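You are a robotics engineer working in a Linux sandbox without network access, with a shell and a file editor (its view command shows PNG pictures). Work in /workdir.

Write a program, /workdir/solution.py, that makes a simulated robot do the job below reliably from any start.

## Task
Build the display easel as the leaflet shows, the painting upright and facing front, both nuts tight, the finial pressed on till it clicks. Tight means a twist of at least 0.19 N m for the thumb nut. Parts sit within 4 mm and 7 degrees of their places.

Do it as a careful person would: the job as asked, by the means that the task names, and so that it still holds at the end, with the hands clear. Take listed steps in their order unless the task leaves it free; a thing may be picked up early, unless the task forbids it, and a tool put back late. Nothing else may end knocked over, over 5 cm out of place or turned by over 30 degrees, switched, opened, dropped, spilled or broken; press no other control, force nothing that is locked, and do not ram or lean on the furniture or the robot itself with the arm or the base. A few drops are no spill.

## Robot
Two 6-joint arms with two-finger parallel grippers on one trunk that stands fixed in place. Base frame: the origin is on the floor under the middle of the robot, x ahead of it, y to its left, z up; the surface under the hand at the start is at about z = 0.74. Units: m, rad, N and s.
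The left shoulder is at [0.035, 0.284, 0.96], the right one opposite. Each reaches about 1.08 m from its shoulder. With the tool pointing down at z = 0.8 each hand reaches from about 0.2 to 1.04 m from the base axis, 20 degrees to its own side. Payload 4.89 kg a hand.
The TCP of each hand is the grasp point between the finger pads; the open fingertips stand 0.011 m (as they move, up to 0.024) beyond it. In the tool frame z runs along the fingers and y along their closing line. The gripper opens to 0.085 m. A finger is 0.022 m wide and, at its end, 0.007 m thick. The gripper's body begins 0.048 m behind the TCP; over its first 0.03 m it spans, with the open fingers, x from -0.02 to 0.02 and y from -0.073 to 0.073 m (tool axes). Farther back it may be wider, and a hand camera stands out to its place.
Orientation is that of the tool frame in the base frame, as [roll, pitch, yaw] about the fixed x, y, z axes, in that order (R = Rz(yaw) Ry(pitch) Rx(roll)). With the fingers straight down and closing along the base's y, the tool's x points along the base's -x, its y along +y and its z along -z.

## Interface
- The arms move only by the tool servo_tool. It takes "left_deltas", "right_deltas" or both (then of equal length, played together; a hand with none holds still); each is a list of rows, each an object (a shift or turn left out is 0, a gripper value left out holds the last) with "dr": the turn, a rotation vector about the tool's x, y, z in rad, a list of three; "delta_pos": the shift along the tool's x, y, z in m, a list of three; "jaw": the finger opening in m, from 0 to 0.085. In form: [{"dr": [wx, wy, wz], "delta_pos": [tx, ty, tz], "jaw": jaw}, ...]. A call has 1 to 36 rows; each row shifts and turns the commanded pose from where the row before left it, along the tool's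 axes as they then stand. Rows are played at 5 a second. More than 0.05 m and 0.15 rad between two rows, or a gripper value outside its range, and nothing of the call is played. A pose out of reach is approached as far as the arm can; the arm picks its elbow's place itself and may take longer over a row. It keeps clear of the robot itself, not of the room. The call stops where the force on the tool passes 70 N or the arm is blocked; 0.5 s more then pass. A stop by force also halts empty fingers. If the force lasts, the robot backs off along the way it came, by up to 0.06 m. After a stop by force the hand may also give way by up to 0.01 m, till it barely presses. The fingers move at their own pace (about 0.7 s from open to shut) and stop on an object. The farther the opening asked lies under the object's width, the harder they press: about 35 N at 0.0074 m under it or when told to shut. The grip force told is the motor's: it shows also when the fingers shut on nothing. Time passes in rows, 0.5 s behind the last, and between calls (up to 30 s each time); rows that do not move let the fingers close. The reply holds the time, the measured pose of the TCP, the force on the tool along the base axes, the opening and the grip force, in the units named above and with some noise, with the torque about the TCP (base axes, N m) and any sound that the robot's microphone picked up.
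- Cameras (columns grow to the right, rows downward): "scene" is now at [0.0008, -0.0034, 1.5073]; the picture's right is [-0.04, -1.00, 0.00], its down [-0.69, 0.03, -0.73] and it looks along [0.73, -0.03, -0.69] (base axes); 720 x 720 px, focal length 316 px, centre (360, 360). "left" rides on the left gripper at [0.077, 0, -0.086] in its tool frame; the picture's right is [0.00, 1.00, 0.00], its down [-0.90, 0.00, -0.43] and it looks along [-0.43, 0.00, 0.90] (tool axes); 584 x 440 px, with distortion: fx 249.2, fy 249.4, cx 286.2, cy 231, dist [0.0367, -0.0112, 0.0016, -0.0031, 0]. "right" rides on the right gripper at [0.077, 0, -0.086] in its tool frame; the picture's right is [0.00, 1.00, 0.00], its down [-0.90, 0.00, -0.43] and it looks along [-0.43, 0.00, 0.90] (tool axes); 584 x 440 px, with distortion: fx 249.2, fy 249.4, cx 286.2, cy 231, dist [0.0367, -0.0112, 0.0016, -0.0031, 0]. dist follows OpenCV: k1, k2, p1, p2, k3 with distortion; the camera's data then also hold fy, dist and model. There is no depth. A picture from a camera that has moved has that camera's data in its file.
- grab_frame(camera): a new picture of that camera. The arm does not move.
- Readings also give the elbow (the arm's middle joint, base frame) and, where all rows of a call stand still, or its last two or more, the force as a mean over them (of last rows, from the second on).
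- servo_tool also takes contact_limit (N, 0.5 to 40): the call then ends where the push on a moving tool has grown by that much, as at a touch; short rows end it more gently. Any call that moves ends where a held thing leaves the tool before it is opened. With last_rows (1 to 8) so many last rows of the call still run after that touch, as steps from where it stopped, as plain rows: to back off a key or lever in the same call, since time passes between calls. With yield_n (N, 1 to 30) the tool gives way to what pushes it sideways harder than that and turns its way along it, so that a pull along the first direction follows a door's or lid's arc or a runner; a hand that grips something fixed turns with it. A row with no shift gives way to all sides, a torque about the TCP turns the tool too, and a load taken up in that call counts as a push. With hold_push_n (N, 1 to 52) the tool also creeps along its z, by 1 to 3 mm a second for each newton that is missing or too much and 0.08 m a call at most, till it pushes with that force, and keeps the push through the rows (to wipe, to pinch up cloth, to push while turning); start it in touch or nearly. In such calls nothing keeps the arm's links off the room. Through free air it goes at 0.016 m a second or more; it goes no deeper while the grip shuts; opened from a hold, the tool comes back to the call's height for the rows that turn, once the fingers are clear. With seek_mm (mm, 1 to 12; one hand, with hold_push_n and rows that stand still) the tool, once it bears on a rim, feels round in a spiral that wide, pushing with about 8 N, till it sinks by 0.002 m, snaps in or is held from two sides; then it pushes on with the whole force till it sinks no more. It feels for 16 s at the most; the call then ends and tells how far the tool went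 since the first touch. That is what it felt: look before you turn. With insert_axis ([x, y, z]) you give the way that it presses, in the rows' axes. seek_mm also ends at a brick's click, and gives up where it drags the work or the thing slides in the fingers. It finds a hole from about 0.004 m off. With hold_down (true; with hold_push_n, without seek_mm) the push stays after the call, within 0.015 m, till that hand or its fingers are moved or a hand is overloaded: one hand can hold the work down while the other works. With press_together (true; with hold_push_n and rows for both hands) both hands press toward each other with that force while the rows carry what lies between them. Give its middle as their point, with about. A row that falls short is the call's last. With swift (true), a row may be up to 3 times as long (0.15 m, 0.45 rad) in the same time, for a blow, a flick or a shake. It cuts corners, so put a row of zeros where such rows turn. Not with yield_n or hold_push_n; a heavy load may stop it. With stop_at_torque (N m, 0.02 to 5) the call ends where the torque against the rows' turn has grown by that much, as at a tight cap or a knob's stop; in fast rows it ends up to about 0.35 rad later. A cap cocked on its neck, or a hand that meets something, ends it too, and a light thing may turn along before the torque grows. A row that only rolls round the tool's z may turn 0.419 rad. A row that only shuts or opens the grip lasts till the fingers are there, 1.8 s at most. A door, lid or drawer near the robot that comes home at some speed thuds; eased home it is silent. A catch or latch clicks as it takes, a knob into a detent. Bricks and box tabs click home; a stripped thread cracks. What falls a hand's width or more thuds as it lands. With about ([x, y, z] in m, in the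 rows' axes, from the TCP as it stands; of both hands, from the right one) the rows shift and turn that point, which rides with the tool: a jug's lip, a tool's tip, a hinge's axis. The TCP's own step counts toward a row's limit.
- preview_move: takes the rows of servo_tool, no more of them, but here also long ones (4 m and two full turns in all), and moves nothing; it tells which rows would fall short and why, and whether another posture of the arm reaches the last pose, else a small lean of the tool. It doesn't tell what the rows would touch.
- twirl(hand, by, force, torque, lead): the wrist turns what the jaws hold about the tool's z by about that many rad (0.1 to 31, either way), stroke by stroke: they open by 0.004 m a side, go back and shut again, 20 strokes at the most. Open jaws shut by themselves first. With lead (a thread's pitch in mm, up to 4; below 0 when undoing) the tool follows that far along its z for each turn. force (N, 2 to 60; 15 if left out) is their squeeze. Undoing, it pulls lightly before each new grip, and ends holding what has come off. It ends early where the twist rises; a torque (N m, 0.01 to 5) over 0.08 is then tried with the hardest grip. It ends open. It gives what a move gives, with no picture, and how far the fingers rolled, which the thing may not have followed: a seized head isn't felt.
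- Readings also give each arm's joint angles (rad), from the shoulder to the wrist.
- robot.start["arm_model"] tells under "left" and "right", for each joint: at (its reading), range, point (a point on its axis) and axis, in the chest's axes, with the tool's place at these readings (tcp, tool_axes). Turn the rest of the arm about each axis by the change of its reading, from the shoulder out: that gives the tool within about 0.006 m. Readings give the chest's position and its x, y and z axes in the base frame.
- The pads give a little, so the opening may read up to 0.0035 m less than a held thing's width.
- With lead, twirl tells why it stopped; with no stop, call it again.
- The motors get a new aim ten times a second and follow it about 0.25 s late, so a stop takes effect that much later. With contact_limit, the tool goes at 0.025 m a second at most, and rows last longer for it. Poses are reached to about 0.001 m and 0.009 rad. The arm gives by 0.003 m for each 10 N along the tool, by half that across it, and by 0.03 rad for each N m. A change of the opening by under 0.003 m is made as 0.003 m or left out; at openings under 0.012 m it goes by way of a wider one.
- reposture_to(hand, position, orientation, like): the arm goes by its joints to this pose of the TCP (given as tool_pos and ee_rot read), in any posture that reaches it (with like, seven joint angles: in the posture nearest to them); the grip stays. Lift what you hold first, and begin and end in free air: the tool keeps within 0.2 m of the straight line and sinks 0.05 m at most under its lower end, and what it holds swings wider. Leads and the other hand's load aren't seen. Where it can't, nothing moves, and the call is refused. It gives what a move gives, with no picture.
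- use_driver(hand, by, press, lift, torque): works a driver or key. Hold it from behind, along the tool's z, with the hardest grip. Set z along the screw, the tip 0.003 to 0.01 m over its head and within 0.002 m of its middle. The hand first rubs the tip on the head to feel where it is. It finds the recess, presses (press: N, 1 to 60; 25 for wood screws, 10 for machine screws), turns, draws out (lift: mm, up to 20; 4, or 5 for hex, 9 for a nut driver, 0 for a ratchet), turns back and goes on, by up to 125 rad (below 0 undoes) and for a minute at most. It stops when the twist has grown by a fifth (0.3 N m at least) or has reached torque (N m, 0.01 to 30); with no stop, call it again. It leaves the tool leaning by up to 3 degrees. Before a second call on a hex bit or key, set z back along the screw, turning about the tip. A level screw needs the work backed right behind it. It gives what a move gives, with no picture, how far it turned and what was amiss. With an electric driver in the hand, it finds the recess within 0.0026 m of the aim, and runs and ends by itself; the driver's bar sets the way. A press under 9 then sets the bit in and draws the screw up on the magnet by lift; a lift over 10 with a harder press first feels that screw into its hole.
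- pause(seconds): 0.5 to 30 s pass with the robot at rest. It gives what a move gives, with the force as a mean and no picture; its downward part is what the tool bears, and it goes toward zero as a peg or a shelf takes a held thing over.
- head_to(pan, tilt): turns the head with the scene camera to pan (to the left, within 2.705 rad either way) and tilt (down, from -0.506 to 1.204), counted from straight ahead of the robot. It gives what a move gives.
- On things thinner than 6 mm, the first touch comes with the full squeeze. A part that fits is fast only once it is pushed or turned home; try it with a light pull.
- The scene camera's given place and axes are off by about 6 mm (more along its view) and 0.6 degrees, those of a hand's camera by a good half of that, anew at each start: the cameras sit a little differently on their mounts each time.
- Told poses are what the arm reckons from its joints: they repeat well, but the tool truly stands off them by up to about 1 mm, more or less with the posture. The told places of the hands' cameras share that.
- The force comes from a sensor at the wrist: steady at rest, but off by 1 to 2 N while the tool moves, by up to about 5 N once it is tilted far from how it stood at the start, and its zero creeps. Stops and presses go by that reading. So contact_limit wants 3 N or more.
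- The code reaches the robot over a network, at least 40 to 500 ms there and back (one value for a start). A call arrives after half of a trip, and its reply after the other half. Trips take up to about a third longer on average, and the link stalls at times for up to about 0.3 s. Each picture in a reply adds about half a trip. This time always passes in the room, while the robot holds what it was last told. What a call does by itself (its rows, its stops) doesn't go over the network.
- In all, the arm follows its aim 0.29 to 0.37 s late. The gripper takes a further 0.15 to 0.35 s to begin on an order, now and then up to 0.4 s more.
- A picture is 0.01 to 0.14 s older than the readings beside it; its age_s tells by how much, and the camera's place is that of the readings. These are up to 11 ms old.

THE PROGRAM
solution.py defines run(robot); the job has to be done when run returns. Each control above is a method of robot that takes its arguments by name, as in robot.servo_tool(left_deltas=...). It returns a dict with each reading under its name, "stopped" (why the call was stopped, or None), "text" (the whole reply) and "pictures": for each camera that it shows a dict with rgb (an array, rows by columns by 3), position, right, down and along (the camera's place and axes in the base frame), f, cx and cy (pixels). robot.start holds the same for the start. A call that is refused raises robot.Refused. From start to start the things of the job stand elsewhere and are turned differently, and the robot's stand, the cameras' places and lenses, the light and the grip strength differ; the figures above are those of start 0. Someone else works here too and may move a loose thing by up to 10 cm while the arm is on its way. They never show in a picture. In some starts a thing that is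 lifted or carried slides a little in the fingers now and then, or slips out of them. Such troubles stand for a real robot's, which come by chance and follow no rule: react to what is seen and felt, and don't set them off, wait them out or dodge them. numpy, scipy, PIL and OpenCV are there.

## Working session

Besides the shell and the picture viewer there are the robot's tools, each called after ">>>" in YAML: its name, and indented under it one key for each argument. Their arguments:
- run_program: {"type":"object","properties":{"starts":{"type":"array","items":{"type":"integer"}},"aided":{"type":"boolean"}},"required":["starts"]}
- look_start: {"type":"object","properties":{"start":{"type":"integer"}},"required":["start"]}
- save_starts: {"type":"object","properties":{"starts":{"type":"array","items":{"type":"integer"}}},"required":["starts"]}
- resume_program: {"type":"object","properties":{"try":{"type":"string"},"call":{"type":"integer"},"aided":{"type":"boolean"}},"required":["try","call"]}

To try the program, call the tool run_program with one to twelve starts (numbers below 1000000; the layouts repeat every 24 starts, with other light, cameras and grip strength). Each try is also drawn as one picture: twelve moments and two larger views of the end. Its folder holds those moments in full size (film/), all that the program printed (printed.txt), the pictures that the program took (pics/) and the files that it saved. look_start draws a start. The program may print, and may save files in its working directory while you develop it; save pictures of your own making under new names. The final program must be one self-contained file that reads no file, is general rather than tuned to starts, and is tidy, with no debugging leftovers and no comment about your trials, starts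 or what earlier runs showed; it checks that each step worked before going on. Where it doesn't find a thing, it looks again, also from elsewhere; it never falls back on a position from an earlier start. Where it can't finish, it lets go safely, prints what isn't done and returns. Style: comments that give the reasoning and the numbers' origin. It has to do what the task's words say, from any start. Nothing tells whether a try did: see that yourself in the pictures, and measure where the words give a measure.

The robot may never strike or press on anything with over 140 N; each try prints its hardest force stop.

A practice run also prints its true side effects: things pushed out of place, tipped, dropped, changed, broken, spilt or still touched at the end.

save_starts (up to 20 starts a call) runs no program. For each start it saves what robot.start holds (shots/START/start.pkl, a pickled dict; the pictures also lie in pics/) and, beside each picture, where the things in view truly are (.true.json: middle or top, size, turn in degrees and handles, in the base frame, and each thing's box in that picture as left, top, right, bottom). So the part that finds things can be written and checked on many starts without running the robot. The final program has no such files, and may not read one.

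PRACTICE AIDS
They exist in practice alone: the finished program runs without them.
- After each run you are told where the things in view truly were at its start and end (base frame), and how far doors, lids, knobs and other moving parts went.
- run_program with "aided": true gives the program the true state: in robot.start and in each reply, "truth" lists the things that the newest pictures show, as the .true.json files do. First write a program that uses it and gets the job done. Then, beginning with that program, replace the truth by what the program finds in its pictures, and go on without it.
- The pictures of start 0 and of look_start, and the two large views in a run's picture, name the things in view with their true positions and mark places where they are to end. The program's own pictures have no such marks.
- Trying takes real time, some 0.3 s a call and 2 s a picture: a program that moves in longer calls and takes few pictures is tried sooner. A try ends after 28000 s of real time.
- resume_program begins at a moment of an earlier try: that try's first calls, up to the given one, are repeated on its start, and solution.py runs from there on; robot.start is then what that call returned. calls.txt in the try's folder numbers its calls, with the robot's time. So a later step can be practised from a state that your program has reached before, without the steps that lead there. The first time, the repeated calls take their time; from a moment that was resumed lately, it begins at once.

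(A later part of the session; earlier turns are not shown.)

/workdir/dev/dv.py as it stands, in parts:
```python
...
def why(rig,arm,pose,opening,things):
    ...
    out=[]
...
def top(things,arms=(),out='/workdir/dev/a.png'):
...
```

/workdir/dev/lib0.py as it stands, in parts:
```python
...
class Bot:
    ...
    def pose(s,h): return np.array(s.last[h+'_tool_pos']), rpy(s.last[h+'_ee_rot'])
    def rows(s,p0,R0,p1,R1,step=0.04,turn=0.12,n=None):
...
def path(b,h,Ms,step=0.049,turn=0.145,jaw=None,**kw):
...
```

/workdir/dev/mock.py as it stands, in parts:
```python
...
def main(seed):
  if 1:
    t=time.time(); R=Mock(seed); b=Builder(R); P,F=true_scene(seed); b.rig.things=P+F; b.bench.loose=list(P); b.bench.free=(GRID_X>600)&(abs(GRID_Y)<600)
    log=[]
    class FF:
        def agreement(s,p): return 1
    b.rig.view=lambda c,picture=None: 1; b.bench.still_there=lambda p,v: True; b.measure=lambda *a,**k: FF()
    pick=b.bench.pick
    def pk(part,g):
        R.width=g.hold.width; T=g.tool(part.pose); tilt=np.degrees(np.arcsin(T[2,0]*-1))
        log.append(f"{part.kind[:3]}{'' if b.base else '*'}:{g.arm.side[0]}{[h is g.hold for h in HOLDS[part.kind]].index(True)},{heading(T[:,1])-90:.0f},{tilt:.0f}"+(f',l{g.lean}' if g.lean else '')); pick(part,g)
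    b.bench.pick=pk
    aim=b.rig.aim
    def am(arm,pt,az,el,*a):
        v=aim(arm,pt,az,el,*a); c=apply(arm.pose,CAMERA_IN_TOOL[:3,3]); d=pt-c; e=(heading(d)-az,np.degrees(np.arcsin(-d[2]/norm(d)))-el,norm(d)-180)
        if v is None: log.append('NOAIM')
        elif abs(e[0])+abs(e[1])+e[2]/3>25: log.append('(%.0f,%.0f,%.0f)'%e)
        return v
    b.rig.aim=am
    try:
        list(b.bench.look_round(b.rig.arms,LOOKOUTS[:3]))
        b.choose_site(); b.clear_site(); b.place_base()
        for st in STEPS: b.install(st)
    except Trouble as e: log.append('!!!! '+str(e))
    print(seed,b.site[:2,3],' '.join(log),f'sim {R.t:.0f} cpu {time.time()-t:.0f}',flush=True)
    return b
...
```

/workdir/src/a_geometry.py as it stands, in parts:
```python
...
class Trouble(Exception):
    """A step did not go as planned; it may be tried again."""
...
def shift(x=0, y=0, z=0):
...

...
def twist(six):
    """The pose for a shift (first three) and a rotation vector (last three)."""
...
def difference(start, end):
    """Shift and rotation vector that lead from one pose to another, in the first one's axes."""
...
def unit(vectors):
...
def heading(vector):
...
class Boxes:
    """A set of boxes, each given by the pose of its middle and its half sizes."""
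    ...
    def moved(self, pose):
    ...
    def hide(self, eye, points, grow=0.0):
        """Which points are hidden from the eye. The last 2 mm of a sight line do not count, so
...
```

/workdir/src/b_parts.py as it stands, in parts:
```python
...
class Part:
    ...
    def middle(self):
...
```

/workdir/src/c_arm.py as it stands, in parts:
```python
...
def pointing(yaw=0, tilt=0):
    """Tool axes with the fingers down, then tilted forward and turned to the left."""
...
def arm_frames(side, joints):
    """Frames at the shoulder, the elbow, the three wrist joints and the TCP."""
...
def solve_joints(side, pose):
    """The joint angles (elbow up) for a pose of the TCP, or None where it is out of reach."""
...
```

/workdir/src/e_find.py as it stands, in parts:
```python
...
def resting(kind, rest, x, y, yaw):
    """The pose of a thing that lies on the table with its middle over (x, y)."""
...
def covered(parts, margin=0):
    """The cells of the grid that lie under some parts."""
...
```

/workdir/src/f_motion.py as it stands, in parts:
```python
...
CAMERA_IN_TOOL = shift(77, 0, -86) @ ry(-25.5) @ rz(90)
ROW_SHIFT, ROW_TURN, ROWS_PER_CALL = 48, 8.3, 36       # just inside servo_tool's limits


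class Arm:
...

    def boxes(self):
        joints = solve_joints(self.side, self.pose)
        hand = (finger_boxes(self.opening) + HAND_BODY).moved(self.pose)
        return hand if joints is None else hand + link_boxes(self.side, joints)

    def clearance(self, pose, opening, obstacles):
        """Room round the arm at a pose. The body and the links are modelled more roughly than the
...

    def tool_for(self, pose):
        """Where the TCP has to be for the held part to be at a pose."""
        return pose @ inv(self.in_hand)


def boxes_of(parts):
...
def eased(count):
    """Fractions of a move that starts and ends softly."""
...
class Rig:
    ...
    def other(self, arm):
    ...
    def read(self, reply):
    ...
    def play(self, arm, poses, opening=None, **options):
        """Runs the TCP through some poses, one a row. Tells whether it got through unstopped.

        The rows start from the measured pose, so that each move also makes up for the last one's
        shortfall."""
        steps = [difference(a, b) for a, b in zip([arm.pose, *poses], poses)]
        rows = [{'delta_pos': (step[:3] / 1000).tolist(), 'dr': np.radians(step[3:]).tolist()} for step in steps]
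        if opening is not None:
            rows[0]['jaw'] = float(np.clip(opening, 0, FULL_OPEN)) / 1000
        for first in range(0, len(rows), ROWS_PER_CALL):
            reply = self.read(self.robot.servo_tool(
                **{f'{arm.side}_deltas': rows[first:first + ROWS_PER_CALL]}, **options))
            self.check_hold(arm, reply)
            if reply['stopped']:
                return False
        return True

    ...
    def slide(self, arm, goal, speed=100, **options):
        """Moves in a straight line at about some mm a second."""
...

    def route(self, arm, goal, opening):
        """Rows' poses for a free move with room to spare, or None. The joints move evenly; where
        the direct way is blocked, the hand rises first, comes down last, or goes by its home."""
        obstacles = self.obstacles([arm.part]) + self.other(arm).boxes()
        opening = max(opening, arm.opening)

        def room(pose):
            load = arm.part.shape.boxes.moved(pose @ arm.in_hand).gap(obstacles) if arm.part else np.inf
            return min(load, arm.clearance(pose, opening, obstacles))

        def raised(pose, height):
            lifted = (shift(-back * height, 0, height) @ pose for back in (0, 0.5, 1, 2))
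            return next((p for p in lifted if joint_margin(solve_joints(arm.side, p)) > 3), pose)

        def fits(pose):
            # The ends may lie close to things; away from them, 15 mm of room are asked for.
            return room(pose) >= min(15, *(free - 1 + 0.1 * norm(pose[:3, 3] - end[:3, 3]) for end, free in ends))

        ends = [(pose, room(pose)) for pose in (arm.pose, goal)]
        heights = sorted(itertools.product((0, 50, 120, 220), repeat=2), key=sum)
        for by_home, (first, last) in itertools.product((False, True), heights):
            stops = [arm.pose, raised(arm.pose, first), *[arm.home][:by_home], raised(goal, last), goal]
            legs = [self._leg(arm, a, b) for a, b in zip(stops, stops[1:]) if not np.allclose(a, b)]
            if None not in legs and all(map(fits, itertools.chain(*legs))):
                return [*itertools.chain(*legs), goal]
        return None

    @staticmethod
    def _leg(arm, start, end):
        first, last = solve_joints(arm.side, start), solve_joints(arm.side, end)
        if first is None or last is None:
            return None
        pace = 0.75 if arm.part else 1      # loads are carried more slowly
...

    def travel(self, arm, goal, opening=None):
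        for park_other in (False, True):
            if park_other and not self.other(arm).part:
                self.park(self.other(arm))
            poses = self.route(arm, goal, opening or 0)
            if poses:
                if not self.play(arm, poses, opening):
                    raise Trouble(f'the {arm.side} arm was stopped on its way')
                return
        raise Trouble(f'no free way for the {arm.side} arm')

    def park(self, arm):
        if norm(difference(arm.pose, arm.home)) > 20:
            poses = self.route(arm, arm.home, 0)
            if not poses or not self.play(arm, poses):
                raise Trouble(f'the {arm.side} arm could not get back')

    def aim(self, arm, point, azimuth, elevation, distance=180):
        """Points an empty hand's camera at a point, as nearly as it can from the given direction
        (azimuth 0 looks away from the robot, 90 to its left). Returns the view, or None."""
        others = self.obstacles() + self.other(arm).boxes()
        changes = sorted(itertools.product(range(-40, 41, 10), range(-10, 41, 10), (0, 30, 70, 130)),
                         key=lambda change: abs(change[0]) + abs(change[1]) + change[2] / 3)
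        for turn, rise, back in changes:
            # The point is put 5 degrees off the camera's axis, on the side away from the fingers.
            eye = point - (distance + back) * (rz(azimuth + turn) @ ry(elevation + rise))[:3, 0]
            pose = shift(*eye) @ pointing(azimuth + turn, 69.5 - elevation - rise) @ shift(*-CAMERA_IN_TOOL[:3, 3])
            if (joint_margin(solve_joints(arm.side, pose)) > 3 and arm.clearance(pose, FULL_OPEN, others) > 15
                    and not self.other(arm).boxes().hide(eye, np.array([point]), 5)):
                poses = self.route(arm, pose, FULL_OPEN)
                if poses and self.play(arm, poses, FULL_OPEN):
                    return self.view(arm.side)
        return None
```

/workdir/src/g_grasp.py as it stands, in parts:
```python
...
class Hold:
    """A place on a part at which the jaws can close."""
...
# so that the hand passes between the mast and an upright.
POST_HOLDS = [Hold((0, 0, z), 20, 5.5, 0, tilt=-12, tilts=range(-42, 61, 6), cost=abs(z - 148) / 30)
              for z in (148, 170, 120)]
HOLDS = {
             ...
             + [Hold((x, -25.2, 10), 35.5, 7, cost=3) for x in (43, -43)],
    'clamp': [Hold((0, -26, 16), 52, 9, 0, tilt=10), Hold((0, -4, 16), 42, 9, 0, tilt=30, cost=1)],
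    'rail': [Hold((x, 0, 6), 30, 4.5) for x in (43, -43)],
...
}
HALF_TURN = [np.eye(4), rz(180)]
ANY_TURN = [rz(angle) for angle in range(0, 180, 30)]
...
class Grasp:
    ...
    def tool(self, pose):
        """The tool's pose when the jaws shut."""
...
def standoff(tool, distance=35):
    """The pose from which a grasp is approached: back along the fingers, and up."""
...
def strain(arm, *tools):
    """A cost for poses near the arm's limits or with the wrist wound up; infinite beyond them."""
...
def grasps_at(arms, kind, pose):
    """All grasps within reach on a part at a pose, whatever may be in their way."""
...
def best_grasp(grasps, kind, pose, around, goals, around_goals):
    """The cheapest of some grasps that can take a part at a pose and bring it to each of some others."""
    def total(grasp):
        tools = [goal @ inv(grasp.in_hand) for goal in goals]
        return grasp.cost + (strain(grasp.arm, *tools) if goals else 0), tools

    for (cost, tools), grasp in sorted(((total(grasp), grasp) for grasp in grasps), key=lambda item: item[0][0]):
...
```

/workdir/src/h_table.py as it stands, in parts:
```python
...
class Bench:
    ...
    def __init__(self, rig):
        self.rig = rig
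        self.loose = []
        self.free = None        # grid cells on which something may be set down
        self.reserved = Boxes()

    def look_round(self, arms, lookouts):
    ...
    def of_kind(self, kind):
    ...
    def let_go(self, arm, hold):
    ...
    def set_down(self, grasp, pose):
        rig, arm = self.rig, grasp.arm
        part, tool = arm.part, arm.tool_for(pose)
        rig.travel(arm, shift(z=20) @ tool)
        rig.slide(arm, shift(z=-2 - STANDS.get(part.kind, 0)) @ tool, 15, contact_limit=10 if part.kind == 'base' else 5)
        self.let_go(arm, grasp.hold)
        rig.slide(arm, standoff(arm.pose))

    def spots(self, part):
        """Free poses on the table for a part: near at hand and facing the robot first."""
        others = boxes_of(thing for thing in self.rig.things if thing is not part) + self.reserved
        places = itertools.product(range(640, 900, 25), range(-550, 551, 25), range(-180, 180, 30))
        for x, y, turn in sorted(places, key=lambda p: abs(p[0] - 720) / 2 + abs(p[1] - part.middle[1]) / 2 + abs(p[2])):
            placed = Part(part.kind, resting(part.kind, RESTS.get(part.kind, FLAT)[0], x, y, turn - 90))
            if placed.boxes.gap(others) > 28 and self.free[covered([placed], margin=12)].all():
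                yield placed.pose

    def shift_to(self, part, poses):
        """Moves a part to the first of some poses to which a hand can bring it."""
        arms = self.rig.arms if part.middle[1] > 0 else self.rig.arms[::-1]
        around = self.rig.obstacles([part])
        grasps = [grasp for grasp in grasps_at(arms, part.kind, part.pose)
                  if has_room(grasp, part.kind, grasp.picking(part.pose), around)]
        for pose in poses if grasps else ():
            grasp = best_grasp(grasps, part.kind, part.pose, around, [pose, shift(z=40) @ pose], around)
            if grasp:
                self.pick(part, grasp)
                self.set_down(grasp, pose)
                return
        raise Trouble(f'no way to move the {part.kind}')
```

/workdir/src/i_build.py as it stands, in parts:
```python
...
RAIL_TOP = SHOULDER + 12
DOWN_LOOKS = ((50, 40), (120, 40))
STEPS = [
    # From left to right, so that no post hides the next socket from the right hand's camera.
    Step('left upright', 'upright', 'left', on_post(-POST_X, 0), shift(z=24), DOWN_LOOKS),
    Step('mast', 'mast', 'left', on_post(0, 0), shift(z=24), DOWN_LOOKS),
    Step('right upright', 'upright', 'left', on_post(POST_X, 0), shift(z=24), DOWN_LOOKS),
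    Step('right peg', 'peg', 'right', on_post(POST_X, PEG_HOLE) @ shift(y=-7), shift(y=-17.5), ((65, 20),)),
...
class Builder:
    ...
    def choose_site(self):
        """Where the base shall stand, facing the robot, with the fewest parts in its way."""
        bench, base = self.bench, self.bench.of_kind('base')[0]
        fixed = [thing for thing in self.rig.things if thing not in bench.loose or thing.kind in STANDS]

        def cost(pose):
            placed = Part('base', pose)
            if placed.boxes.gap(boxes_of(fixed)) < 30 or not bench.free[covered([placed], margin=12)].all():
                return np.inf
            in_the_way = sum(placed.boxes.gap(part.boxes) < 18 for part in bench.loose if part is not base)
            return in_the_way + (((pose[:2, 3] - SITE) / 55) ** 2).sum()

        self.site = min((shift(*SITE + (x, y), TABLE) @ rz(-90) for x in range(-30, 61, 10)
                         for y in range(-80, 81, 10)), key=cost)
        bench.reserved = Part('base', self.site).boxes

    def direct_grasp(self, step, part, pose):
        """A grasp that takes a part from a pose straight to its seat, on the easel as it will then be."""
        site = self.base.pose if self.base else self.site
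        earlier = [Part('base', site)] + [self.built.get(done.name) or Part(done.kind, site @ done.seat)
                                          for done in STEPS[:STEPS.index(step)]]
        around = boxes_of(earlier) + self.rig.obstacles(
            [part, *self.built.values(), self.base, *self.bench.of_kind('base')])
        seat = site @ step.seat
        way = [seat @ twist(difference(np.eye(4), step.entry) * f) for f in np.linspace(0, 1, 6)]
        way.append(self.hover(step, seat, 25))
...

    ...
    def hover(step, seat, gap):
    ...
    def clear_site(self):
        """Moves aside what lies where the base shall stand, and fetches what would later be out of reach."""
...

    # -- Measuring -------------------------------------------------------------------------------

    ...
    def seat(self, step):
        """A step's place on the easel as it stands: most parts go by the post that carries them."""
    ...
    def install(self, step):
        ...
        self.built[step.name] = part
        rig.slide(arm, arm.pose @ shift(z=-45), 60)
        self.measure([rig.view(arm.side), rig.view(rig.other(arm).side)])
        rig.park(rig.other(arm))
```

View /workdir/dev/a.png

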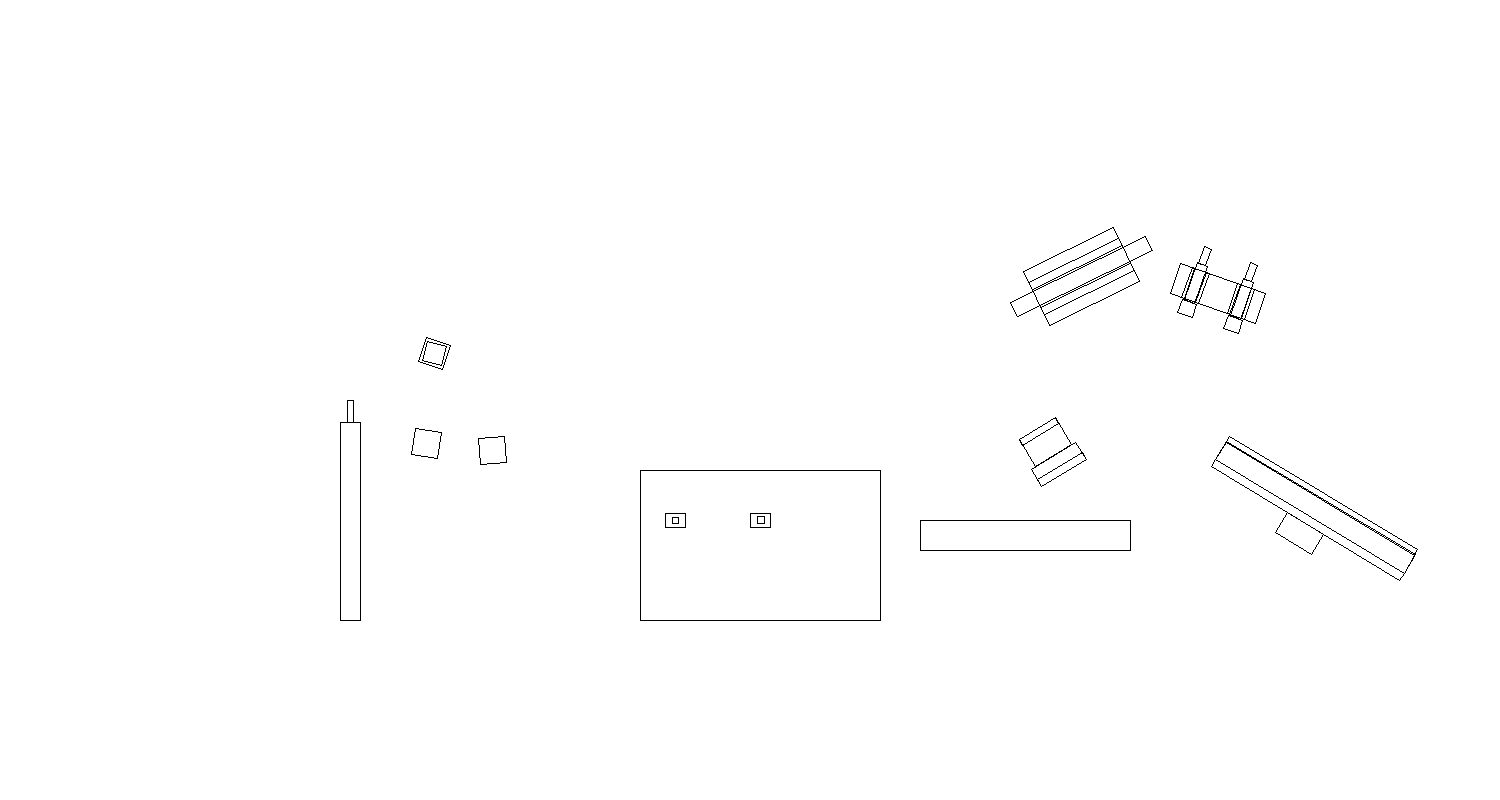

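```bash
cd /workdir/dev; export OMP_NUM_THREADS=1 OPENBLAS_NUM_THREADS=1; python - <<'E'
s=open('../src/h_table.py').read()
s=s.replace("""        self.let_go(arm, grasp.hold)
        rig.slide(arm, standoff(arm.pose))

    def spots""","""        self.let_go(arm, grasp.hold)
        part.pose = pose
        rig.slide(arm, standoff(arm.pose))

    def spots""")
open('../src/h_table.py','w').write(s)
E
cat > t.py <<'E'
from mock import *
b=main(0); r=b.rig
print(r.left.pose, r.right.pose)
pt=b.hover(STEPS[0],b.seat(STEPS[0]),8)[:3,3]; print(pt)
o=r.things
for az,el,d in [(50,40,180),(70,30,250),(90,40,180),(120,40,180),(120,40,250),(90,60,250)]:
    eye=pt-d*(rz(az)@ry(el))[:3,0]; pose=shift(*eye)@pointing(az,69.5-el)@shift(*-CAMERA_IN_TOOL[:3,3])
    print(az,el,d,pose[:3,3],why(r,r.right,pose,85,o),r.right.clearance(pose,85,r.left.boxes()),r.left.boxes().hide(eye,np.array([pt]),5), r.route(r.right,pose,85) is not None)
print(why(r,r.right,r.right.pose,85,o),r.right.clearance(r.right.pose,85,r.left.boxes()))
top(r.things,[r.left.boxes(),r.right.boxes()])
b=main(6); r=b.rig
goal=r.right.tool_for(b.hover(STEPS[4],b.seat(STEPS[4]),22))
o=[t for t in r.things if t is not r.right.part]
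print(why(r,r.right,goal,16,o), r.right.clearance(goal,16,r.left.boxes()),why(r,r.right,r.right.pose,16,o))
for h in (50,120,220): print(why(r,r.right,shift(z=h)@goal,16,o),r.right.clearance(shift(z=h)@goal,16,r.left.boxes()))
print(r.left.pose)
E
python t.py
```

```text
0 [725. -20.] bas*:r0,13,35 upr:l0,4,-12 NOAIM NOAIM !!!! could not make out how the left upright is held sim 71 cpu 20
[[ -0.21  -0.     0.98 729.41]
 [ -0.     1.    -0.    65.  ]
 [ -0.98  -0.    -0.21 946.38]
 [  0.     0.     0.     1.  ]] [[ -0.     1.     0.   778.7 ]
 [  0.82   0.    -0.57   7.15]
 [ -0.57   0.    -0.82 835.27]
 [  0.     0.     0.     1.  ]]
[750.  65. 780.]
50 40 180 [731.67  43.15 858.77] m64 fing 18 upright, body -2 upright, link 60 base -39.21151021752731 [False] False
70 30 250 [714.98 -31.21 887.62] m45 fing 60 base, body 60 base, link 60 base 23.023145514227622 [False] False
90 40 180 [750.    36.48 858.77] m50 fing 20 upright, body 0 upright, link 60 base -13.801964665340858 [False] False
120 40 180 [764.26  40.3  858.77] m39 fing 18 upright, body -2 upright, link 60 base -9.379160699490527 [False] False
120 40 250 [791.07  -6.14 903.76] m33 fing 60 base, body 52 upright, link 60 base 45.75447291712258 [False] False
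90 60 250 [750.    30.14 924.39] m47 fing 12 upright, body -12 upright, link 60 base -24.030703603708176 [False] False
reach None -inf
6 [725. -10.] bas*:r0,-21,35 upr:l0,2,-6 (20,-10,70) mas:l0,4,-12 (20,-10,70) upr:l0,3,-6 (20,-10,70) peg:r0,-36,30 (-0,-10,70) peg:r0,-36,30 !!!! no free way for the right arm sim 214 cpu 11
m63 fing 19 base, body 60 base, link 60 base 50 m58 fing 17 rest, body 57 clamp, link 60 base
m63 fing 60 base, body 60 base, link 60 base 50
m63 fing 60 base, body 60 base, link 60 base 50
m63 fing 60 base, body 60 base, link 60 base 50
[[  -1.   -0.   -0.  560.]
 [  -0.    1.   -0.  400.]
 [   0.   -0.   -1. 1020.]
 [   0.    0.    0.    1.]]
```

```bash
cd /workdir/dev; export OMP_NUM_THREADS=1 OPENBLAS_NUM_THREADS=1; python - <<'E'
s=open('../src/f_motion.py').read()
a=s.index("    def route(self"); b=s.index("    def travel(self")
s=s[:a]+'''    def route(self, arm, goal, opening):
        """Rows' poses for a free move with room to spare, or None. The joints move evenly; where
        the direct way is blocked, the hand first draws clear, comes in last, or goes by its home."""
        obstacles = self.obstacles([arm.part]) + self.other(arm).boxes()
        opening = max(opening, arm.opening)

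        def room(pose):
            load = arm.part.shape.boxes.moved(pose @ arm.in_hand).gap(obstacles) if arm.part else np.inf
            return min(load, arm.clearance(pose, opening, obstacles))

        def fits(poses):
            # The ends may lie close to things; away from them, 15 mm of room are asked for.
            return poses is not None and all(
                room(pose) >= min(15, *(free - 1 + 0.1 * norm(pose[:3, 3] - end[:3, 3]) for end, free in ends))
                for pose in poses)

        def clearings(end):
            poses = (shift(-back, 0, up) @ end for back, up in CLEARINGS)
            return [pose for pose in poses if fits(arm.path(end, pose, straight=True))]

        ends = [(pose, max(room(pose), -20)) for pose in (arm.pose, goal)]
        pairs = sorted(itertools.product(clearings(arm.pose), clearings(goal)),
                       key=lambda pair: norm(pair[0] - arm.pose) + norm(pair[1] - goal))
        for by_home, (first, last) in itertools.product((False, True), pairs):
            stops = [first, *[arm.home][:by_home], last]
            legs = [arm.path(start, end) for start, end in zip(stops, stops[1:])]
            if all(map(fits, legs)):
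                return [*arm.path(arm.pose, first, straight=True), *itertools.chain(*legs),
                        *arm.path(last, goal, straight=True), goal]
        return None

'''+s[b:]
s=s.replace('''    def tool_for(self, pose):''','''    def path(self, start, end, straight=False):
        """Rows' poses from one pose to another, along a line or with the joints moving evenly."""
        first, last = solve_joints(self.side, start), solve_joints(self.side, end)
        if np.allclose(start, end):
            return []
        if not straight and (first is None or last is None):
            return None
        pace = 0.75 if self.part else 1     # loads are carried more slowly
        count = 2
        while True:
            poses = [start @ twist(difference(start, end) * f) if straight
                     else arm_frames(self.side, first + (last - first) * f)[-1] for f in eased(count)]
            steps = np.array([difference(a, b) for a, b in zip([start, *poses], poses)])
            excess = max(norm(steps[:, :3], axis=1).max() / ROW_SHIFT, norm(steps[:, 3:], axis=1).max() / ROW_TURN)
            if excess <= pace:
                return poses
            count = int(count * excess / pace) + 1

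    def tool_for(self, pose):''')
s=s.replace("""inside servo_tool's limits
""","""inside servo_tool's limits
CLEARINGS = [(0, 0), (0, 50), (60, 50), (0, 120), (120, 120), (0, 220), (200, 220)]     # back and up
""")
open('../src/f_motion.py','w').write(s)
s=open('../src/g_grasp.py').read()
s=s.replace("""    'clamp': [Hold((0, -26, 16), 52, 9, 0, tilt=10), Hold((0, -4, 16), 42, 9, 0, tilt=30, cost=1)],""",
"""    'clamp': [Hold((0, -26, 16), 52, 9, 0, tilt=10), Hold((0, -4, 16), 42, 9, 0, tilt=30, cost=1),
              Hold((0, -10, 16), 52, 9, cost=3)],""")
s=s.replace("""        tools = [goal @ inv(grasp.in_hand) for goal in goals]
        return grasp.cost + (strain(grasp.arm, *tools) if goals else 0), tools""","""        tools = [goal @ inv(grasp.in_hand) for goal in goals]
        tools.append(tools[0] @ shift(z=-RETREAT))
        return grasp.cost + strain(grasp.arm, *tools), tools""")
s=s.replace("""HALF_TURN = [""","""RETREAT = 40        # how far the hand draws back along its fingers once it has let go
HALF_TURN = [""")
open('../src/g_grasp.py','w').write(s)
s=open('../src/h_table.py').read()
s=s.replace("""        part.pose = pose
        rig.slide(arm, standoff(arm.pose))""","""        part.pose = pose
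        rig.slide(arm, arm.pose @ shift(z=-RETREAT))""")
open('../src/h_table.py','w').write(s)
s=open('../src/i_build.py').read()
s=s.replace("shift(z=-45), 60","shift(z=-RETREAT), 60").replace("DOWN_LOOKS = ((50, 40), (120, 40))","DOWN_LOOKS = ((70, 30), (120, 35))")
open('../src/i_build.py','w').write(s)
s=open('../src/f_motion.py').read()
s=s.replace("azimuth, elevation, distance=180","azimuth, elevation, distance=200").replace("(0, 30, 70, 130))","(0, 30, 60, 120))")
open('../src/f_motion.py','w').write(s)
s=open('mock.py').read()
s=s.replace("norm(d)-180","norm(d)-200")
open('mock.py','w').write(s)
E
(python mock.py 0 1 2 3 4 5 6 7 8 9 10 11 > o1.txt 2>&1 &  python mock.py 12 13 14 15 16 17 18 19 20 21 22 23 > o2.txt 2>&1; wait); cat o1.txt o2.txt
```

```text
0 [725. -20.] bas*:l0,13,35 upr:l0,4,-12 mas:l0,-1,-6 upr:l0,19,-12 peg:r0,0,30 peg:r0,0,30 led:r0,82,0 pai:r1,-263,0,l8 cla:r0,5,10 rai:r1,-89,0 nut:l3,0,0 nut:l3,-4,10 fin:l3,8,20 sim 564 cpu 24
1 [725.   0.] upr*:l0,5,0 upr*:l0,1,6 !!!! no way to move the clamp sim 64 cpu 5
2 [705. -10.] upr*:l0,11,12 rai*:r1,88,0 bas*:r0,-25,35 upr:l0,0,-12 mas:l0,-1,-12 upr:l0,1,-6 peg:r0,-19,30 peg:r0,-19,30 led:r1,-121,0 pai:r0,-64,0,l8 cla:r0,31,10 rai:r1,90,0 nut:l0,5,0 nut:l3,6,0 fin:l3,-2,0 sim 616 cpu 28
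3 [725.   0.] upr*:l0,-3,0 upr*:l0,-7,6 mas*:l0,5,0 bas*:r0,60,35 upr:l0,0,-12 mas:l0,0,-6 upr:l0,-60,-12 peg:r0,10,30 peg:r0,10,30 led:r1,-266,0 !!!! the left arm could not get back sim 337 cpu 16
4 [705. -50.] bas*:r0,20,35 upr:l0,-8,-12 mas:l1,2,-12 upr:l0,2,-6 peg:r0,-38,30 peg:r0,-38,30 led:r1,-91,0 pai:r1,-260,0,l8 cla:r0,-21,10 rai:r1,-91,0 nut:l0,9,0 nut:l3,9,10 fin:l3,11,10 sim 576 cpu 22
5 [725. -10.] upr*:l0,3,-12 cla*:r0,-192,10 bas*:r0,-48,35 upr:l0,0,-12 mas:l1,1,0 upr:l0,2,-6 peg:r0,0,30 peg:r0,0,30 led:r1,-93,0 !!!! the left arm could not get back sim 346 cpu 17
6 [725. -10.] bas*:r0,-21,35 upr:l0,2,-6 mas:l0,4,-12 upr:l0,3,-6 peg:r0,-36,30 peg:r0,-36,30 led:r0,-100,0 pai:r1,-257,0,l8 cla:r0,86,10 rai:r1,-89,0 nut:l0,-8,0 nut:l3,7,0 fin:l2,20,10 sim 569 cpu 23
7 [725.  10.] upr*:l0,-9,0 bas*:l0,-3,35 upr:l0,0,-12 mas:l0,7,-12 upr:l0,-4,-12 peg:r0,0,30 peg:r0,0,30 led:r1,-85,0 !!!! the left arm could not get back sim 307 cpu 13
8 [725.   0.] !!!! no way to move the upright sim 30 cpu 2
9 [725.   0.] upr*:l0,-1,0 led*:r0,-266,0 bas*:l0,-88,35 upr:l0,0,-12 mas:l0,7,-12 upr:l0,60,-12 peg:r0,3,30 peg:r0,2,30 led:r1,60,0 !!!! the left arm could not get back sim 327 cpu 15
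10 [725.  10.] upr*:l0,-31,0 cla*:r0,18,10 bas*:l0,-3,35 upr:l0,0,-12 mas:l0,3,-12 upr:l0,0,-12 peg:r0,-4,30 peg:r0,-4,30 led:r0,86,0 pai:r1,84,0,l22 cla:r0,0,10 rai:r1,86,0 nut:l0,8,0 nut:l3,39,0 fin:l3,-0,20 sim 597 cpu 23
11 [725.  40.] upr*:l0,13,12 bas*:l0,-6,35 upr:l0,-4,-12 mas:l0,-3,-12 upr:l0,0,-12 peg:r0,-3,30 peg:r0,-3,30 led:r0,-93,0 led:r0,-90,0 pai:r1,-242,0,l15 cla:r0,-240,10 rai:r0,-85,0 nut:l0,-8,0 nut:l3,8,0 fin:l0,7,0 sim 598 cpu 25
12 [725.  40.] upr*:l0,-3,0 cla*:r0,-141,10 bas*:l0,-2,35 upr:l0,0,-12 mas:l0,-2,-12 upr:l0,0,-12 peg:r0,-7,30 peg:r0,-7,30 led:r0,0,0 pai:r1,-253,0,l8 cla:r0,0,10 rai:r0,3,0 nut:l0,-1,0 nut:l3,9,0 fin:l3,-14,10 sim 599 cpu 26
13 [725.   0.] bas*:r0,-258,35 upr:l0,2,-12 mas:l0,0,-12 upr:l0,-10,-12 peg:r0,-9,30 peg:r0,-9,30 led:r1,-269,0 !!!! the left arm could not get back sim 280 cpu 14
14 [725. -40.] led*:r1,-10,0 bas*:r0,7,35 upr:l0,15,-12 mas:l0,2,-12 upr:l0,-4,-6 peg:r0,0,30 peg:r0,0,30 led:r0,-90,0 pai:r1,-263,0,l8 cla:r0,38,10 rai:r1,-56,0 nut:l0,6,0 nut:l2,56,10 fin:l0,5,20 sim 581 cpu 22
15 [725.   0.] rai*:r1,87,0 !!!! no way to move the base sim 48 cpu 5
16 [765.  20.] led*:r0,-7,10 bas*:r0,-5,35 upr:l0,3,-12 mas:l0,11,-12 upr:l0,-6,-12 peg:r0,-7,30 peg:r0,-7,30 led:r0,-90,0 led:r0,-90,0 pai:r0,-75,0,l8 cla:r0,87,10 rai:r0,16,0 nut:l0,-4,0 nut:l0,-19,10 fin:l3,8,0 sim 576 cpu 23
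17 [725. -30.] bas*:r0,-86,35 upr:l0,1,-12 mas:l0,-9,-12 upr:l0,8,-12 peg:r0,-3,30 peg:r0,-3,30 led:r0,82,0 pai:r1,-259,0,l8 cla:r2,14,40 rai:r1,-90,0 nut:l3,32,0 nut:l3,-13,10 fin:l3,-14,0 sim 569 cpu 24
18 [725.   0.] upr*:l0,-3,6 cla*:l0,-183,-30 !!!! no way to move the base sim 81 cpu 6
19 [725. -10.] upr*:l0,-4,-6 cla*:r0,-194,10 bas*:r0,-263,35 upr:l0,0,-12 mas:l0,-3,-12 upr:l0,2,-12 peg:r0,-6,30 peg:r0,-6,30 led:r0,67,0 pai:r1,-254,0 cla:r0,0,10 rai:r1,-89,0 nut:l0,3,0 nut:l3,-2,0 fin:l3,1,0 sim 591 cpu 25
20 [725.   0.] mas*:l0,3,6 led*:r1,82,0 cla*:r2,-5,20 bas*:l0,-3,35 upr:l0,11,-12 mas:l0,0,-12 upr:l0,-4,-6 peg:r0,35,30 peg:r0,35,30 led:r1,90,0 !!!! the left arm could not get back sim 357 cpu 15
21 [725.  40.] mas*:l0,12,6 cla*:l0,-137,10 bas*:l0,0,35 upr:l0,-2,-12 mas:l0,0,-12 upr:l0,-1,-6 peg:r0,30,30 peg:r0,30,30 led:r1,-256,0 !!!! the left arm could not get back sim 333 cpu 14
22 [725.   0.] upr*:l0,0,-12 upr*:l0,2,-12 bas*:l0,-1,35 upr:l0,0,-12 mas:l1,6,0 upr:l0,0,-12 peg:r0,28,30 peg:r0,28,30 led:r1,-79,0 !!!! the left arm could not get back sim 331 cpu 16
23 [725.   0.] upr*:l0,23,-6 led*:r1,-79,0 bas*:r0,0,35 upr:l0,-11,-12 mas:l0,-4,-12 upr:l0,0,-12 peg:r0,8,30 peg:r0,8,30 led:r1,90,0 !!!! the left arm could not get back sim 332 cpu 15
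```

```bash
cd /workdir/dev; export OMP_NUM_THREADS=1 OPENBLAS_NUM_THREADS=1; cat > t.py <<'E'
from mock import *
for seed,kind in((1,'clamp'),(8,'upright'),(15,'base'),(18,'base')):
    b=main(seed); r=b.rig
    for part in b.bench.of_kind(kind):
        print(kind,part.middle,heading(part.pose[:,0]))
        o=[t for t in r.things if t is not part]
        gs=sorted(grasps_at(r.arms,kind,part.pose),key=lambda g:g.cost)
        for g in gs[:8]:
            T=g.tool(part.pose)
            print('  ',g.arm.side,g.hold.point,T[:3,2],why(r,g.arm,T,g.hold.opening,o),'|',why(r,g.arm,b.site@inv(g.in_hand),50,o) if kind=='base' else '')
E
python t.py
```

```text
1 [725.   0.] upr*:l0,5,0 upr*:l0,1,6 !!!! no way to move the clamp sim 64 cpu 4
clamp [1030.   12.  752.] -9.0
   left (0, -10, 16) [ 0.63 -0.1  -0.77] m3 fing 9 table, body -2 base, link 46 base | 
   left (0, -10, 16) [ 0.76 -0.12 -0.64] m14 fing 9 table, body -24 base, link 1 base | 
   left (0, -10, 16) [ 0.86 -0.14 -0.5 ] m15 fing 5 base, body -24 base, link -45 base | 
8 [725.   0.] !!!! no way to move the upright sim 30 cpu 2
upright [770. 194. 747.] -87.0
   left (0, 0, 148) [-0.21 -0.01 -0.98] m44 fing -1 upright, body 48 base, link 60 base | 
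   left (0, 0, 148) [-0.21 -0.01 -0.98] m44 fing -1 upright, body 48 base, link 60 base | 
   left (0, 0, 148) [-0.31 -0.02 -0.95] m35 fing -1 upright, body 44 base, link 60 base | 
   left (0, 0, 148) [-0.31 -0.02 -0.95] m35 fing -1 upright, body 44 base, link 60 base | 
   left (0, 0, 148) [-0.1  -0.01 -0.99] m53 fing -1 upright, body 50 base, link 60 base | 
   left (0, 0, 148) [-0.1  -0.01 -0.99] m53 fing -1 upright, body 50 base, link 60 base | 
   left (0, 0, 170) [-0.21 -0.01 -0.98] m37 fing -3 upright, body 52 base, link 60 base | 
   left (0, 0, 170) [-0.21 -0.01 -0.98] m37 fing -3 upright, body 52 base, link 60 base | 
upright [870. 235. 747.] -90.0
   left (0, 0, 148) [-0.1  -0.   -0.99] m21 fing 2 table, body 60 base, link 60 base | 
   left (0, 0, 148) [-0.1  -0.   -0.99] m21 fing 2 table, body 60 base, link 60 base | 
   left (0, 0, 148) [ 0.  0. -1.] m33 fing 2 table, body 60 base, link 60 base | 
   left (0, 0, 148) [ 0.  0. -1.] m33 fing 2 table, body 60 base, link 60 base | 
   left (0, 0, 120) [-0.21 -0.   -0.98] m20 fing 2 upright, body 58 mast, link 60 base | 
   left (0, 0, 120) [-0.21 -0.   -0.98] m20 fing 2 upright, body 58 mast, link 60 base | 
   left (0, 0, 120) [-0.1  -0.   -0.99] m33 fing 2 upright, body 60 base, link 60 base | 
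   left (0, 0, 120) [-0.1  -0.   -0.99] m33 fing 2 upright, body 60 base, link 60 base | 
15 [725.   0.] rai*:r1,87,0 !!!! no way to move the base sim 48 cpu 5
base [898.  29. 756.] 86.0
   left (0, 53.7, 32) [-0.04 -0.57 -0.82] m43 fing 24 table, body 50 upright, link 60 clamp | m2 fing 24 table, body 58 table, link 60 clamp
   left (0, 53.7, 32) [-0.05 -0.76 -0.64] m28 fing 24 table, body 16 upright, link 60 clamp | reach None
   left (0, 53.7, 32) [-0.06 -0.9  -0.42] m13 fing 23 table, body -9 table, link 60 clamp | reach None
   right (0, 53.7, 32) [ 0.04  0.57 -0.82] m45 fing 24 table, body 58 table, link 60 clamp | m2 fing 24 table, body 58 table, link 60 clamp
   right (0, 53.7, 32) [ 0.05  0.76 -0.64] m30 fing 24 table, body 25 table, link 60 clamp | reach None
   right (0, 53.7, 32) [ 0.06  0.9  -0.42] m15 fing 23 table, body -9 table, link 27 ledge | reach None
   left (0, 53.7, 32) [-0.04 -0.57 -0.82] m43 fing 24 table, body 60 clamp, link 60 clamp | m2 fing 24 table, body 60 clamp, link 60 clamp
   left (0, 53.7, 32) [-0.05 -0.76 -0.64] m28 fing 24 table, body 42 table, link 60 clamp | reach None
18 [725.   0.] upr*:l0,-3,6 cla*:l0,-183,-30 !!!! no way to move the base sim 81 cpu 5
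base [843.  -4. 756.] 92.0
   left (0, 53.7, 32) [ 0.02 -0.57 -0.82] m44 fing 24 table, body 46 clamp, link 60 clamp | m2 fing 24 table, body 58 table, link 60 clamp
   left (0, 53.7, 32) [ 0.03 -0.77 -0.64] m29 fing 24 table, body 25 table, link 60 clamp | reach None
   left (0, 53.7, 32) [ 0.03 -0.91 -0.42] m14 fing 23 table, body -9 table, link 49 clamp | reach None
   right (0, 53.7, 32) [-0.02  0.57 -0.82] m43 fing 24 table, body 58 table, link 60 clamp | m2 fing 24 table, body 42 clamp, link 60 clamp
   right (0, 53.7, 32) [-0.03  0.77 -0.64] m28 fing 24 table, body 25 table, link 60 clamp | reach None
   right (0, 53.7, 32) [-0.03  0.91 -0.42] m13 fing 23 table, body -9 table, link 60 clamp | reach None
   left (0, 53.7, 32) [ 0.02 -0.57 -0.82] m44 fing 24 table, body 60 clamp, link 60 clamp | m2 fing 24 table, body 60 clamp, link 60 clamp
   left (0, 53.7, 32) [ 0.03 -0.77 -0.64] m29 fing 24 table, body 42 table, link 60 clamp | reach None
```

```bash
cd /workdir/dev; export OMP_NUM_THREADS=1 OPENBLAS_NUM_THREADS=1; python - <<'E'
s=open('../src/g_grasp.py').read()
s=s.replace("""POST_HOLDS = [Hold((0, 0, z), 20, 5.5, 0, tilt=-12, tilts=range(-42, 61, 6), cost=abs(z - 148) / 30)
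              for z in (148, 170, 120)]""","""POST_HOLDS = [Hold((0, 0, z), 20, 5.5, 0, -12, range(-42, 61, 6), slack, abs(z - 148) / 30 + 7 / slack)
              for z in (148, 170, 120) for slack in (7, 3.5)]""")
open('../src/g_grasp.py','w').write(s)
s=open('../src/h_table.py').read()
s=s.replace('''    def spots(self, part):
        """Free poses on the table for a part: near at hand and facing the robot first."""
        others = boxes_of(thing for thing in self.rig.things if thing is not part) + self.reserved
        places = itertools.product(range(640, 900, 25), range(-550, 551, 25), range(-180, 180, 30))
        for x, y, turn in sorted(places, key=lambda p: abs(p[0] - 720) / 2 + abs(p[1] - part.middle[1]) / 2 + abs(p[2])):
            placed = Part(part.kind, resting(part.kind, RESTS.get(part.kind, FLAT)[0], x, y, turn - 90))
            if placed.boxes.gap(others) > 28 and self.free[covered([placed], margin=12)].all():
                yield placed.pose
''','''    def spots(self, part, reserved=Boxes(), room=28, best_turn=0):
        """Free poses on the table for a part: near at hand and facing the robot first."""
        others = boxes_of(thing for thing in self.rig.things if thing is not part) + reserved
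        places = itertools.product(range(640, 900, 25), range(-550, 551, 25), range(-180, 180, 30))
        for x, y, turn in sorted(places, key=lambda place: (abs(place[0] - 720) + abs(place[1] - part.middle[1])) / 2
                                 + abs(abs(place[2]) - best_turn)):
            placed = Part(part.kind, resting(part.kind, RESTS.get(part.kind, FLAT)[0], x, y, turn - 90))
            if placed.boxes.gap(others) > room and self.free[covered([placed], margin=12)].all():
                yield placed.pose
''')
s=s.replace('''        """Moves a part to the first of some poses to which a hand can bring it."""''','''        """Moves a part to the first of some poses to which a hand can bring it, if there is one."""''')
s=s.replace('''                self.set_down(grasp, pose)
                return
        raise Trouble(f'no way to move the {part.kind}')''','''                self.set_down(grasp, pose)
                return True
        return False''')
s=s.replace("        self.reserved = Boxes()\n","")
open('../src/h_table.py','w').write(s)
s=open('../src/i_build.py').read()
s=s.replace("        bench.reserved = Part('base', self.site).boxes\n","")
a=s.index("    def direct_grasp"); b=s.index("    # -- Measuring")
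s=s[:a]+'''    def direct_grasp(self, step, part, pose, ignored=()):
        """A grasp that takes a part from a pose straight to its seat, on the easel as it will then be."""
        site = self.base.pose if self.base else self.site
        earlier = [Part('base', site)] + [self.built.get(done.name) or Part(done.kind, site @ done.seat)
                                          for done in STEPS[:STEPS.index(step)]]
        around = boxes_of(earlier) + self.rig.obstacles(
            [part, *ignored, *self.built.values(), self.base, *self.bench.of_kind('base')])
        seat = site @ step.seat
        way = [seat @ twist(difference(np.eye(4), step.entry) * f) for f in np.linspace(0, 1, 6)]
        way.append(self.hover(step, seat, 25))
        arms = sorted(self.rig.arms, key=lambda arm: arm.side != step.side)
        return best_grasp(grasps_at(arms, part.kind, pose), part.kind, pose, around, way, around)

    @staticmethod
    def hover(step, seat, gap):
        return seat @ step.entry @ shift(*gap * unit(step.entry[:3, 3]))

    def make_handy(self, step, part):
        """Moves a part to where it is out of the way and can be taken straight to its seat."""
        spots = self.bench.spots(part, Part('base', self.site).boxes)
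        if not self.bench.shift_to(part, (pose for pose in spots if self.direct_grasp(step, part, pose))):
            raise Trouble(f'no way to move the {part.kind}')

    def place_base(self):
        bench, last_use = self.bench, {step.kind: step for step in STEPS}
        base, = bench.of_kind('base')
        self.choose_site()
        for part in list(bench.loose):
            if part is not base and part.boxes.gap(Part('base', self.site).boxes) < 18:
                self.make_handy(last_use[part.kind], part)
        off = difference(self.site, base.pose)
        if (norm(off[:2]) > 10 or abs(off[5]) > 4) and not bench.shift_to(base, [self.site]):
            # A half turn is more than one arm can give it, so it is set down on the way.
            if not (bench.shift_to(base, bench.spots(base, room=12, best_turn=90)) and bench.shift_to(base, [self.site])):
                raise Trouble('no way to turn the base')
        bench.loose.remove(base)
        self.base = base

    def fetch_outliers(self):
        """Fetches what the easel would later put out of reach."""
        last_use = {step.kind: step for step in STEPS}
        for part in list(self.bench.loose):
            if not self.direct_grasp(last_use[part.kind], part, part.pose, self.bench.loose):
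                self.make_handy(last_use[part.kind], part)

'''+s[b:]
s=s.replace("        rig.park(rig.other(arm))\n","        rig.park(*rig.arms)\n")
open('../src/i_build.py','w').write(s)
s=open('../src/f_motion.py').read()
a=s.index("    def park(self"); b=s.index("    def aim(self")
s=s[:a]+'''    def park(self, *arms):
        """Takes some arms home; one that is hemmed in by the other goes second."""
        for arm in arms * 2:
            if not arm.at_home():
                self.play(arm, self.route(arm, arm.home, 0) or [])

'''+s[b:]
s=s.replace("""    def boxes(self):
        joints = solve_joints""","""    def at_home(self):
        return norm(difference(self.pose, self.home)) < 20

    def boxes(self):
        joints = solve_joints""")
s=s.replace("""        if opening is not None:
            rows[0]['jaw']""","""        if rows and opening is not None:
            rows[0]['jaw']""")
open('../src/f_motion.py','w').write(s)
s=open('mock.py').read()
s=s.replace("b.choose_site(); b.clear_site(); b.place_base()","b.place_base(); b.rig.park(*b.rig.arms); b.fetch_outliers()")
open('mock.py','w').write(s)
E
(python mock.py 1 3 5 7 8 9 13 15 > o1.txt 2>&1 &  python mock.py 18 20 21 22 23 2 11 > o2.txt 2>&1; wait); cat o1.txt o2.txt
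```

```text
1 [725.   0.] bas*:l0,-30,35 upr:l0,5,0 upr:l0,1,6 cla:l2,-9,40 upr:l0,0,-12 mas:l0,-11,-12 upr:l0,0,-12 peg:r0,-32,30 peg:r0,-32,30 led:r1,-269,0 pai:r0,-111,0,l15 cla:r2,90,40 rai:r1,-84,0 nut:l0,28,0 nut:l3,15,0 fin:l3,20,0 sim 649 cpu 26
3 [725.   0.] bas*:r0,60,35 upr:l0,-3,0 upr:l0,-7,6 mas:l0,5,0 upr:l0,0,-12 mas:l0,0,-6 upr:l0,-60,-12 peg:r0,10,30 peg:r0,10,30 led:r1,-266,0 pai:r1,-263,0,l8 cla:r0,-210,10 rai:r1,-81,0 nut:l0,2,0 nut:l3,48,0 fin:l0,-50,0 sim 657 cpu 27
5 [725. -10.] upr*:l0,3,-12 cla*:r0,-192,10 bas*:r0,-48,35 upr:l0,0,-12 mas:l2,1,0 upr:l0,2,-6 peg:r0,0,30 peg:r0,0,30 led:r1,-93,0 pai:r1,63,0,l22 cla:r0,0,10 rai:r1,-101,0 nut:l0,5,0 nut:l0,-21,0 fin:l3,-4,0 sim 663 cpu 28
7 [725.  10.] bas*:l0,-3,35 upr:l0,-9,0 upr:l0,0,-12 mas:l0,7,-12 upr:l0,-4,-12 peg:r0,0,30 peg:r0,0,30 led:r1,-85,0 pai:r0,-83,0,l22 cla:r0,78,10 rai:r1,-78,0 nut:l0,5,0 nut:l1,-18,0 fin:l0,8,20 sim 618 cpu 21
8 [725.   0.] bas*:l0,78,35 upr:l0,0,-6 mas:l0,-8,-12 upr:l0,3,-12 peg:r0,-21,30 peg:r0,-21,30 led:r0,6,0 pai:r1,-250,0,l15 cla:r0,-17,10 rai:r1,-66,0 nut:l0,-2,0 nut:l3,7,0 fin:l0,3,0 sim 599 cpu 21
9 [725.   0.] led*:l1,-86,0 bas*:l0,-88,35 upr:l0,-1,0 upr:l0,0,-12 mas:l0,7,-12 upr:l0,0,-12 peg:r0,3,30 peg:r0,2,30 led:l0,-90,0 pai:r1,88,0,l8 cla:r2,25,40 rai:r1,51,0 nut:l0,11,0 nut:l3,17,0 fin:l3,63,0 sim 624 cpu 24
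13 [725.   0.] bas*:r0,-258,35 upr:l0,2,-12 mas:l0,0,-12 upr:l0,-10,-12 peg:r0,-9,30 peg:r0,-9,30 led:r1,-269,0 pai:r0,-92,0 cla:l2,-63,40 rai:r1,-88,0 nut:l0,10,0 nut:l3,14,0 fin:l1,-11,10 sim 583 cpu 22
15 [725.   0.] rai*:r1,87,0 bas*:l0,-94,35 bas*:r0,0,35 upr:l0,-6,-12 mas:l0,0,-12 upr:l0,-1,-12 peg:r0,25,30 peg:r0,25,30 led:r1,41,0 pai:r1,89,0,l15 cla:r0,-232,10 rai:r1,30,0 nut:l0,2,0 nut:l1,-22,0 fin:l3,12,0 sim 645 cpu 25
18 [725.   0.] bas*:l0,-88,35 bas*:r0,0,35 upr:l0,-3,6 cla:l0,-183,-30 upr:l0,-12,-12 mas:l0,-1,-12 upr:l0,0,-12 peg:r0,22,30 peg:r0,22,30 led:r1,-71,0 pai:r1,-245,0,l8 cla:r0,0,10 rai:r1,-88,0 nut:l0,3,0 nut:l3,-1,0 fin:l0,-18,0 sim 676 cpu 28
20 [725.   0.] led*:r1,82,0 bas*:l0,-3,35 mas:l0,3,6 cla:r2,-5,20 upr:l0,11,-12 mas:l0,0,-12 upr:l0,-4,-6 peg:r0,35,30 peg:r0,35,30 led:r1,90,0 pai:r0,-92,0,l22 cla:r2,90,40 rai:r1,-269,0 nut:l0,7,0 nut:l0,-4,20 fin:l3,10,0 sim 654 cpu 26
21 [725.  40.] cla*:l0,-137,10 bas*:l0,0,35 mas:l0,12,6 upr:l0,-2,-12 mas:l0,0,-12 upr:l0,-1,-6 peg:r0,30,30 peg:r0,30,30 led:r1,-256,0 pai:r1,-264,0,l22 cla:r0,0,10 rai:r0,58,0 nut:l0,15,0 nut:l3,22,0 fin:l3,30,0 sim 630 cpu 26
22 [725.   0.] upr*:l0,0,-12 upr*:l0,2,-12 bas*:l0,-1,35 upr:l0,0,-12 mas:l2,6,0 upr:l0,0,-12 peg:r0,28,30 peg:r0,28,30 led:r1,-79,0 pai:r1,-250,0,l8 cla:r0,19,10 rai:r1,-95,0 nut:l0,-12,0 nut:l3,-1,0 fin:l3,5,0 sim 636 cpu 28
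23 [725.   0.] upr*:l0,23,-6 led*:r1,-79,0 bas*:r0,0,35 upr:l0,-11,-12 mas:l0,-4,-12 upr:l0,0,-12 peg:r0,8,30 peg:r0,8,30 led:r1,90,0 pai:r0,-120,0,l22 cla:r0,-20,10 rai:r1,-93,0 nut:l0,16,0 nut:l0,-45,0 fin:l3,-3,10 sim 649 cpu 25
2 [705. -10.] rai*:r1,88,0 bas*:r0,-25,35 upr:l0,11,12 upr:l0,0,-12 mas:l0,-1,-12 upr:l0,1,-6 peg:r0,-19,30 peg:r0,-19,30 led:r1,-121,0 pai:r0,-64,0,l8 cla:r0,31,10 rai:r1,90,0 nut:l0,5,0 nut:l3,6,0 fin:l3,-2,0 sim 641 cpu 25
11 [725.  40.] bas*:l0,-6,35 upr:l0,13,12 upr:l0,-4,-12 mas:l0,-3,-12 upr:l0,0,-12 peg:r0,-3,30 peg:r0,-3,30 led:r0,-93,0 pai:r1,-242,0,l15 cla:r0,-240,10 rai:r0,-85,0 nut:l0,-8,0 nut:l3,8,0 fin:l0,7,0 sim 618 cpu 25
```

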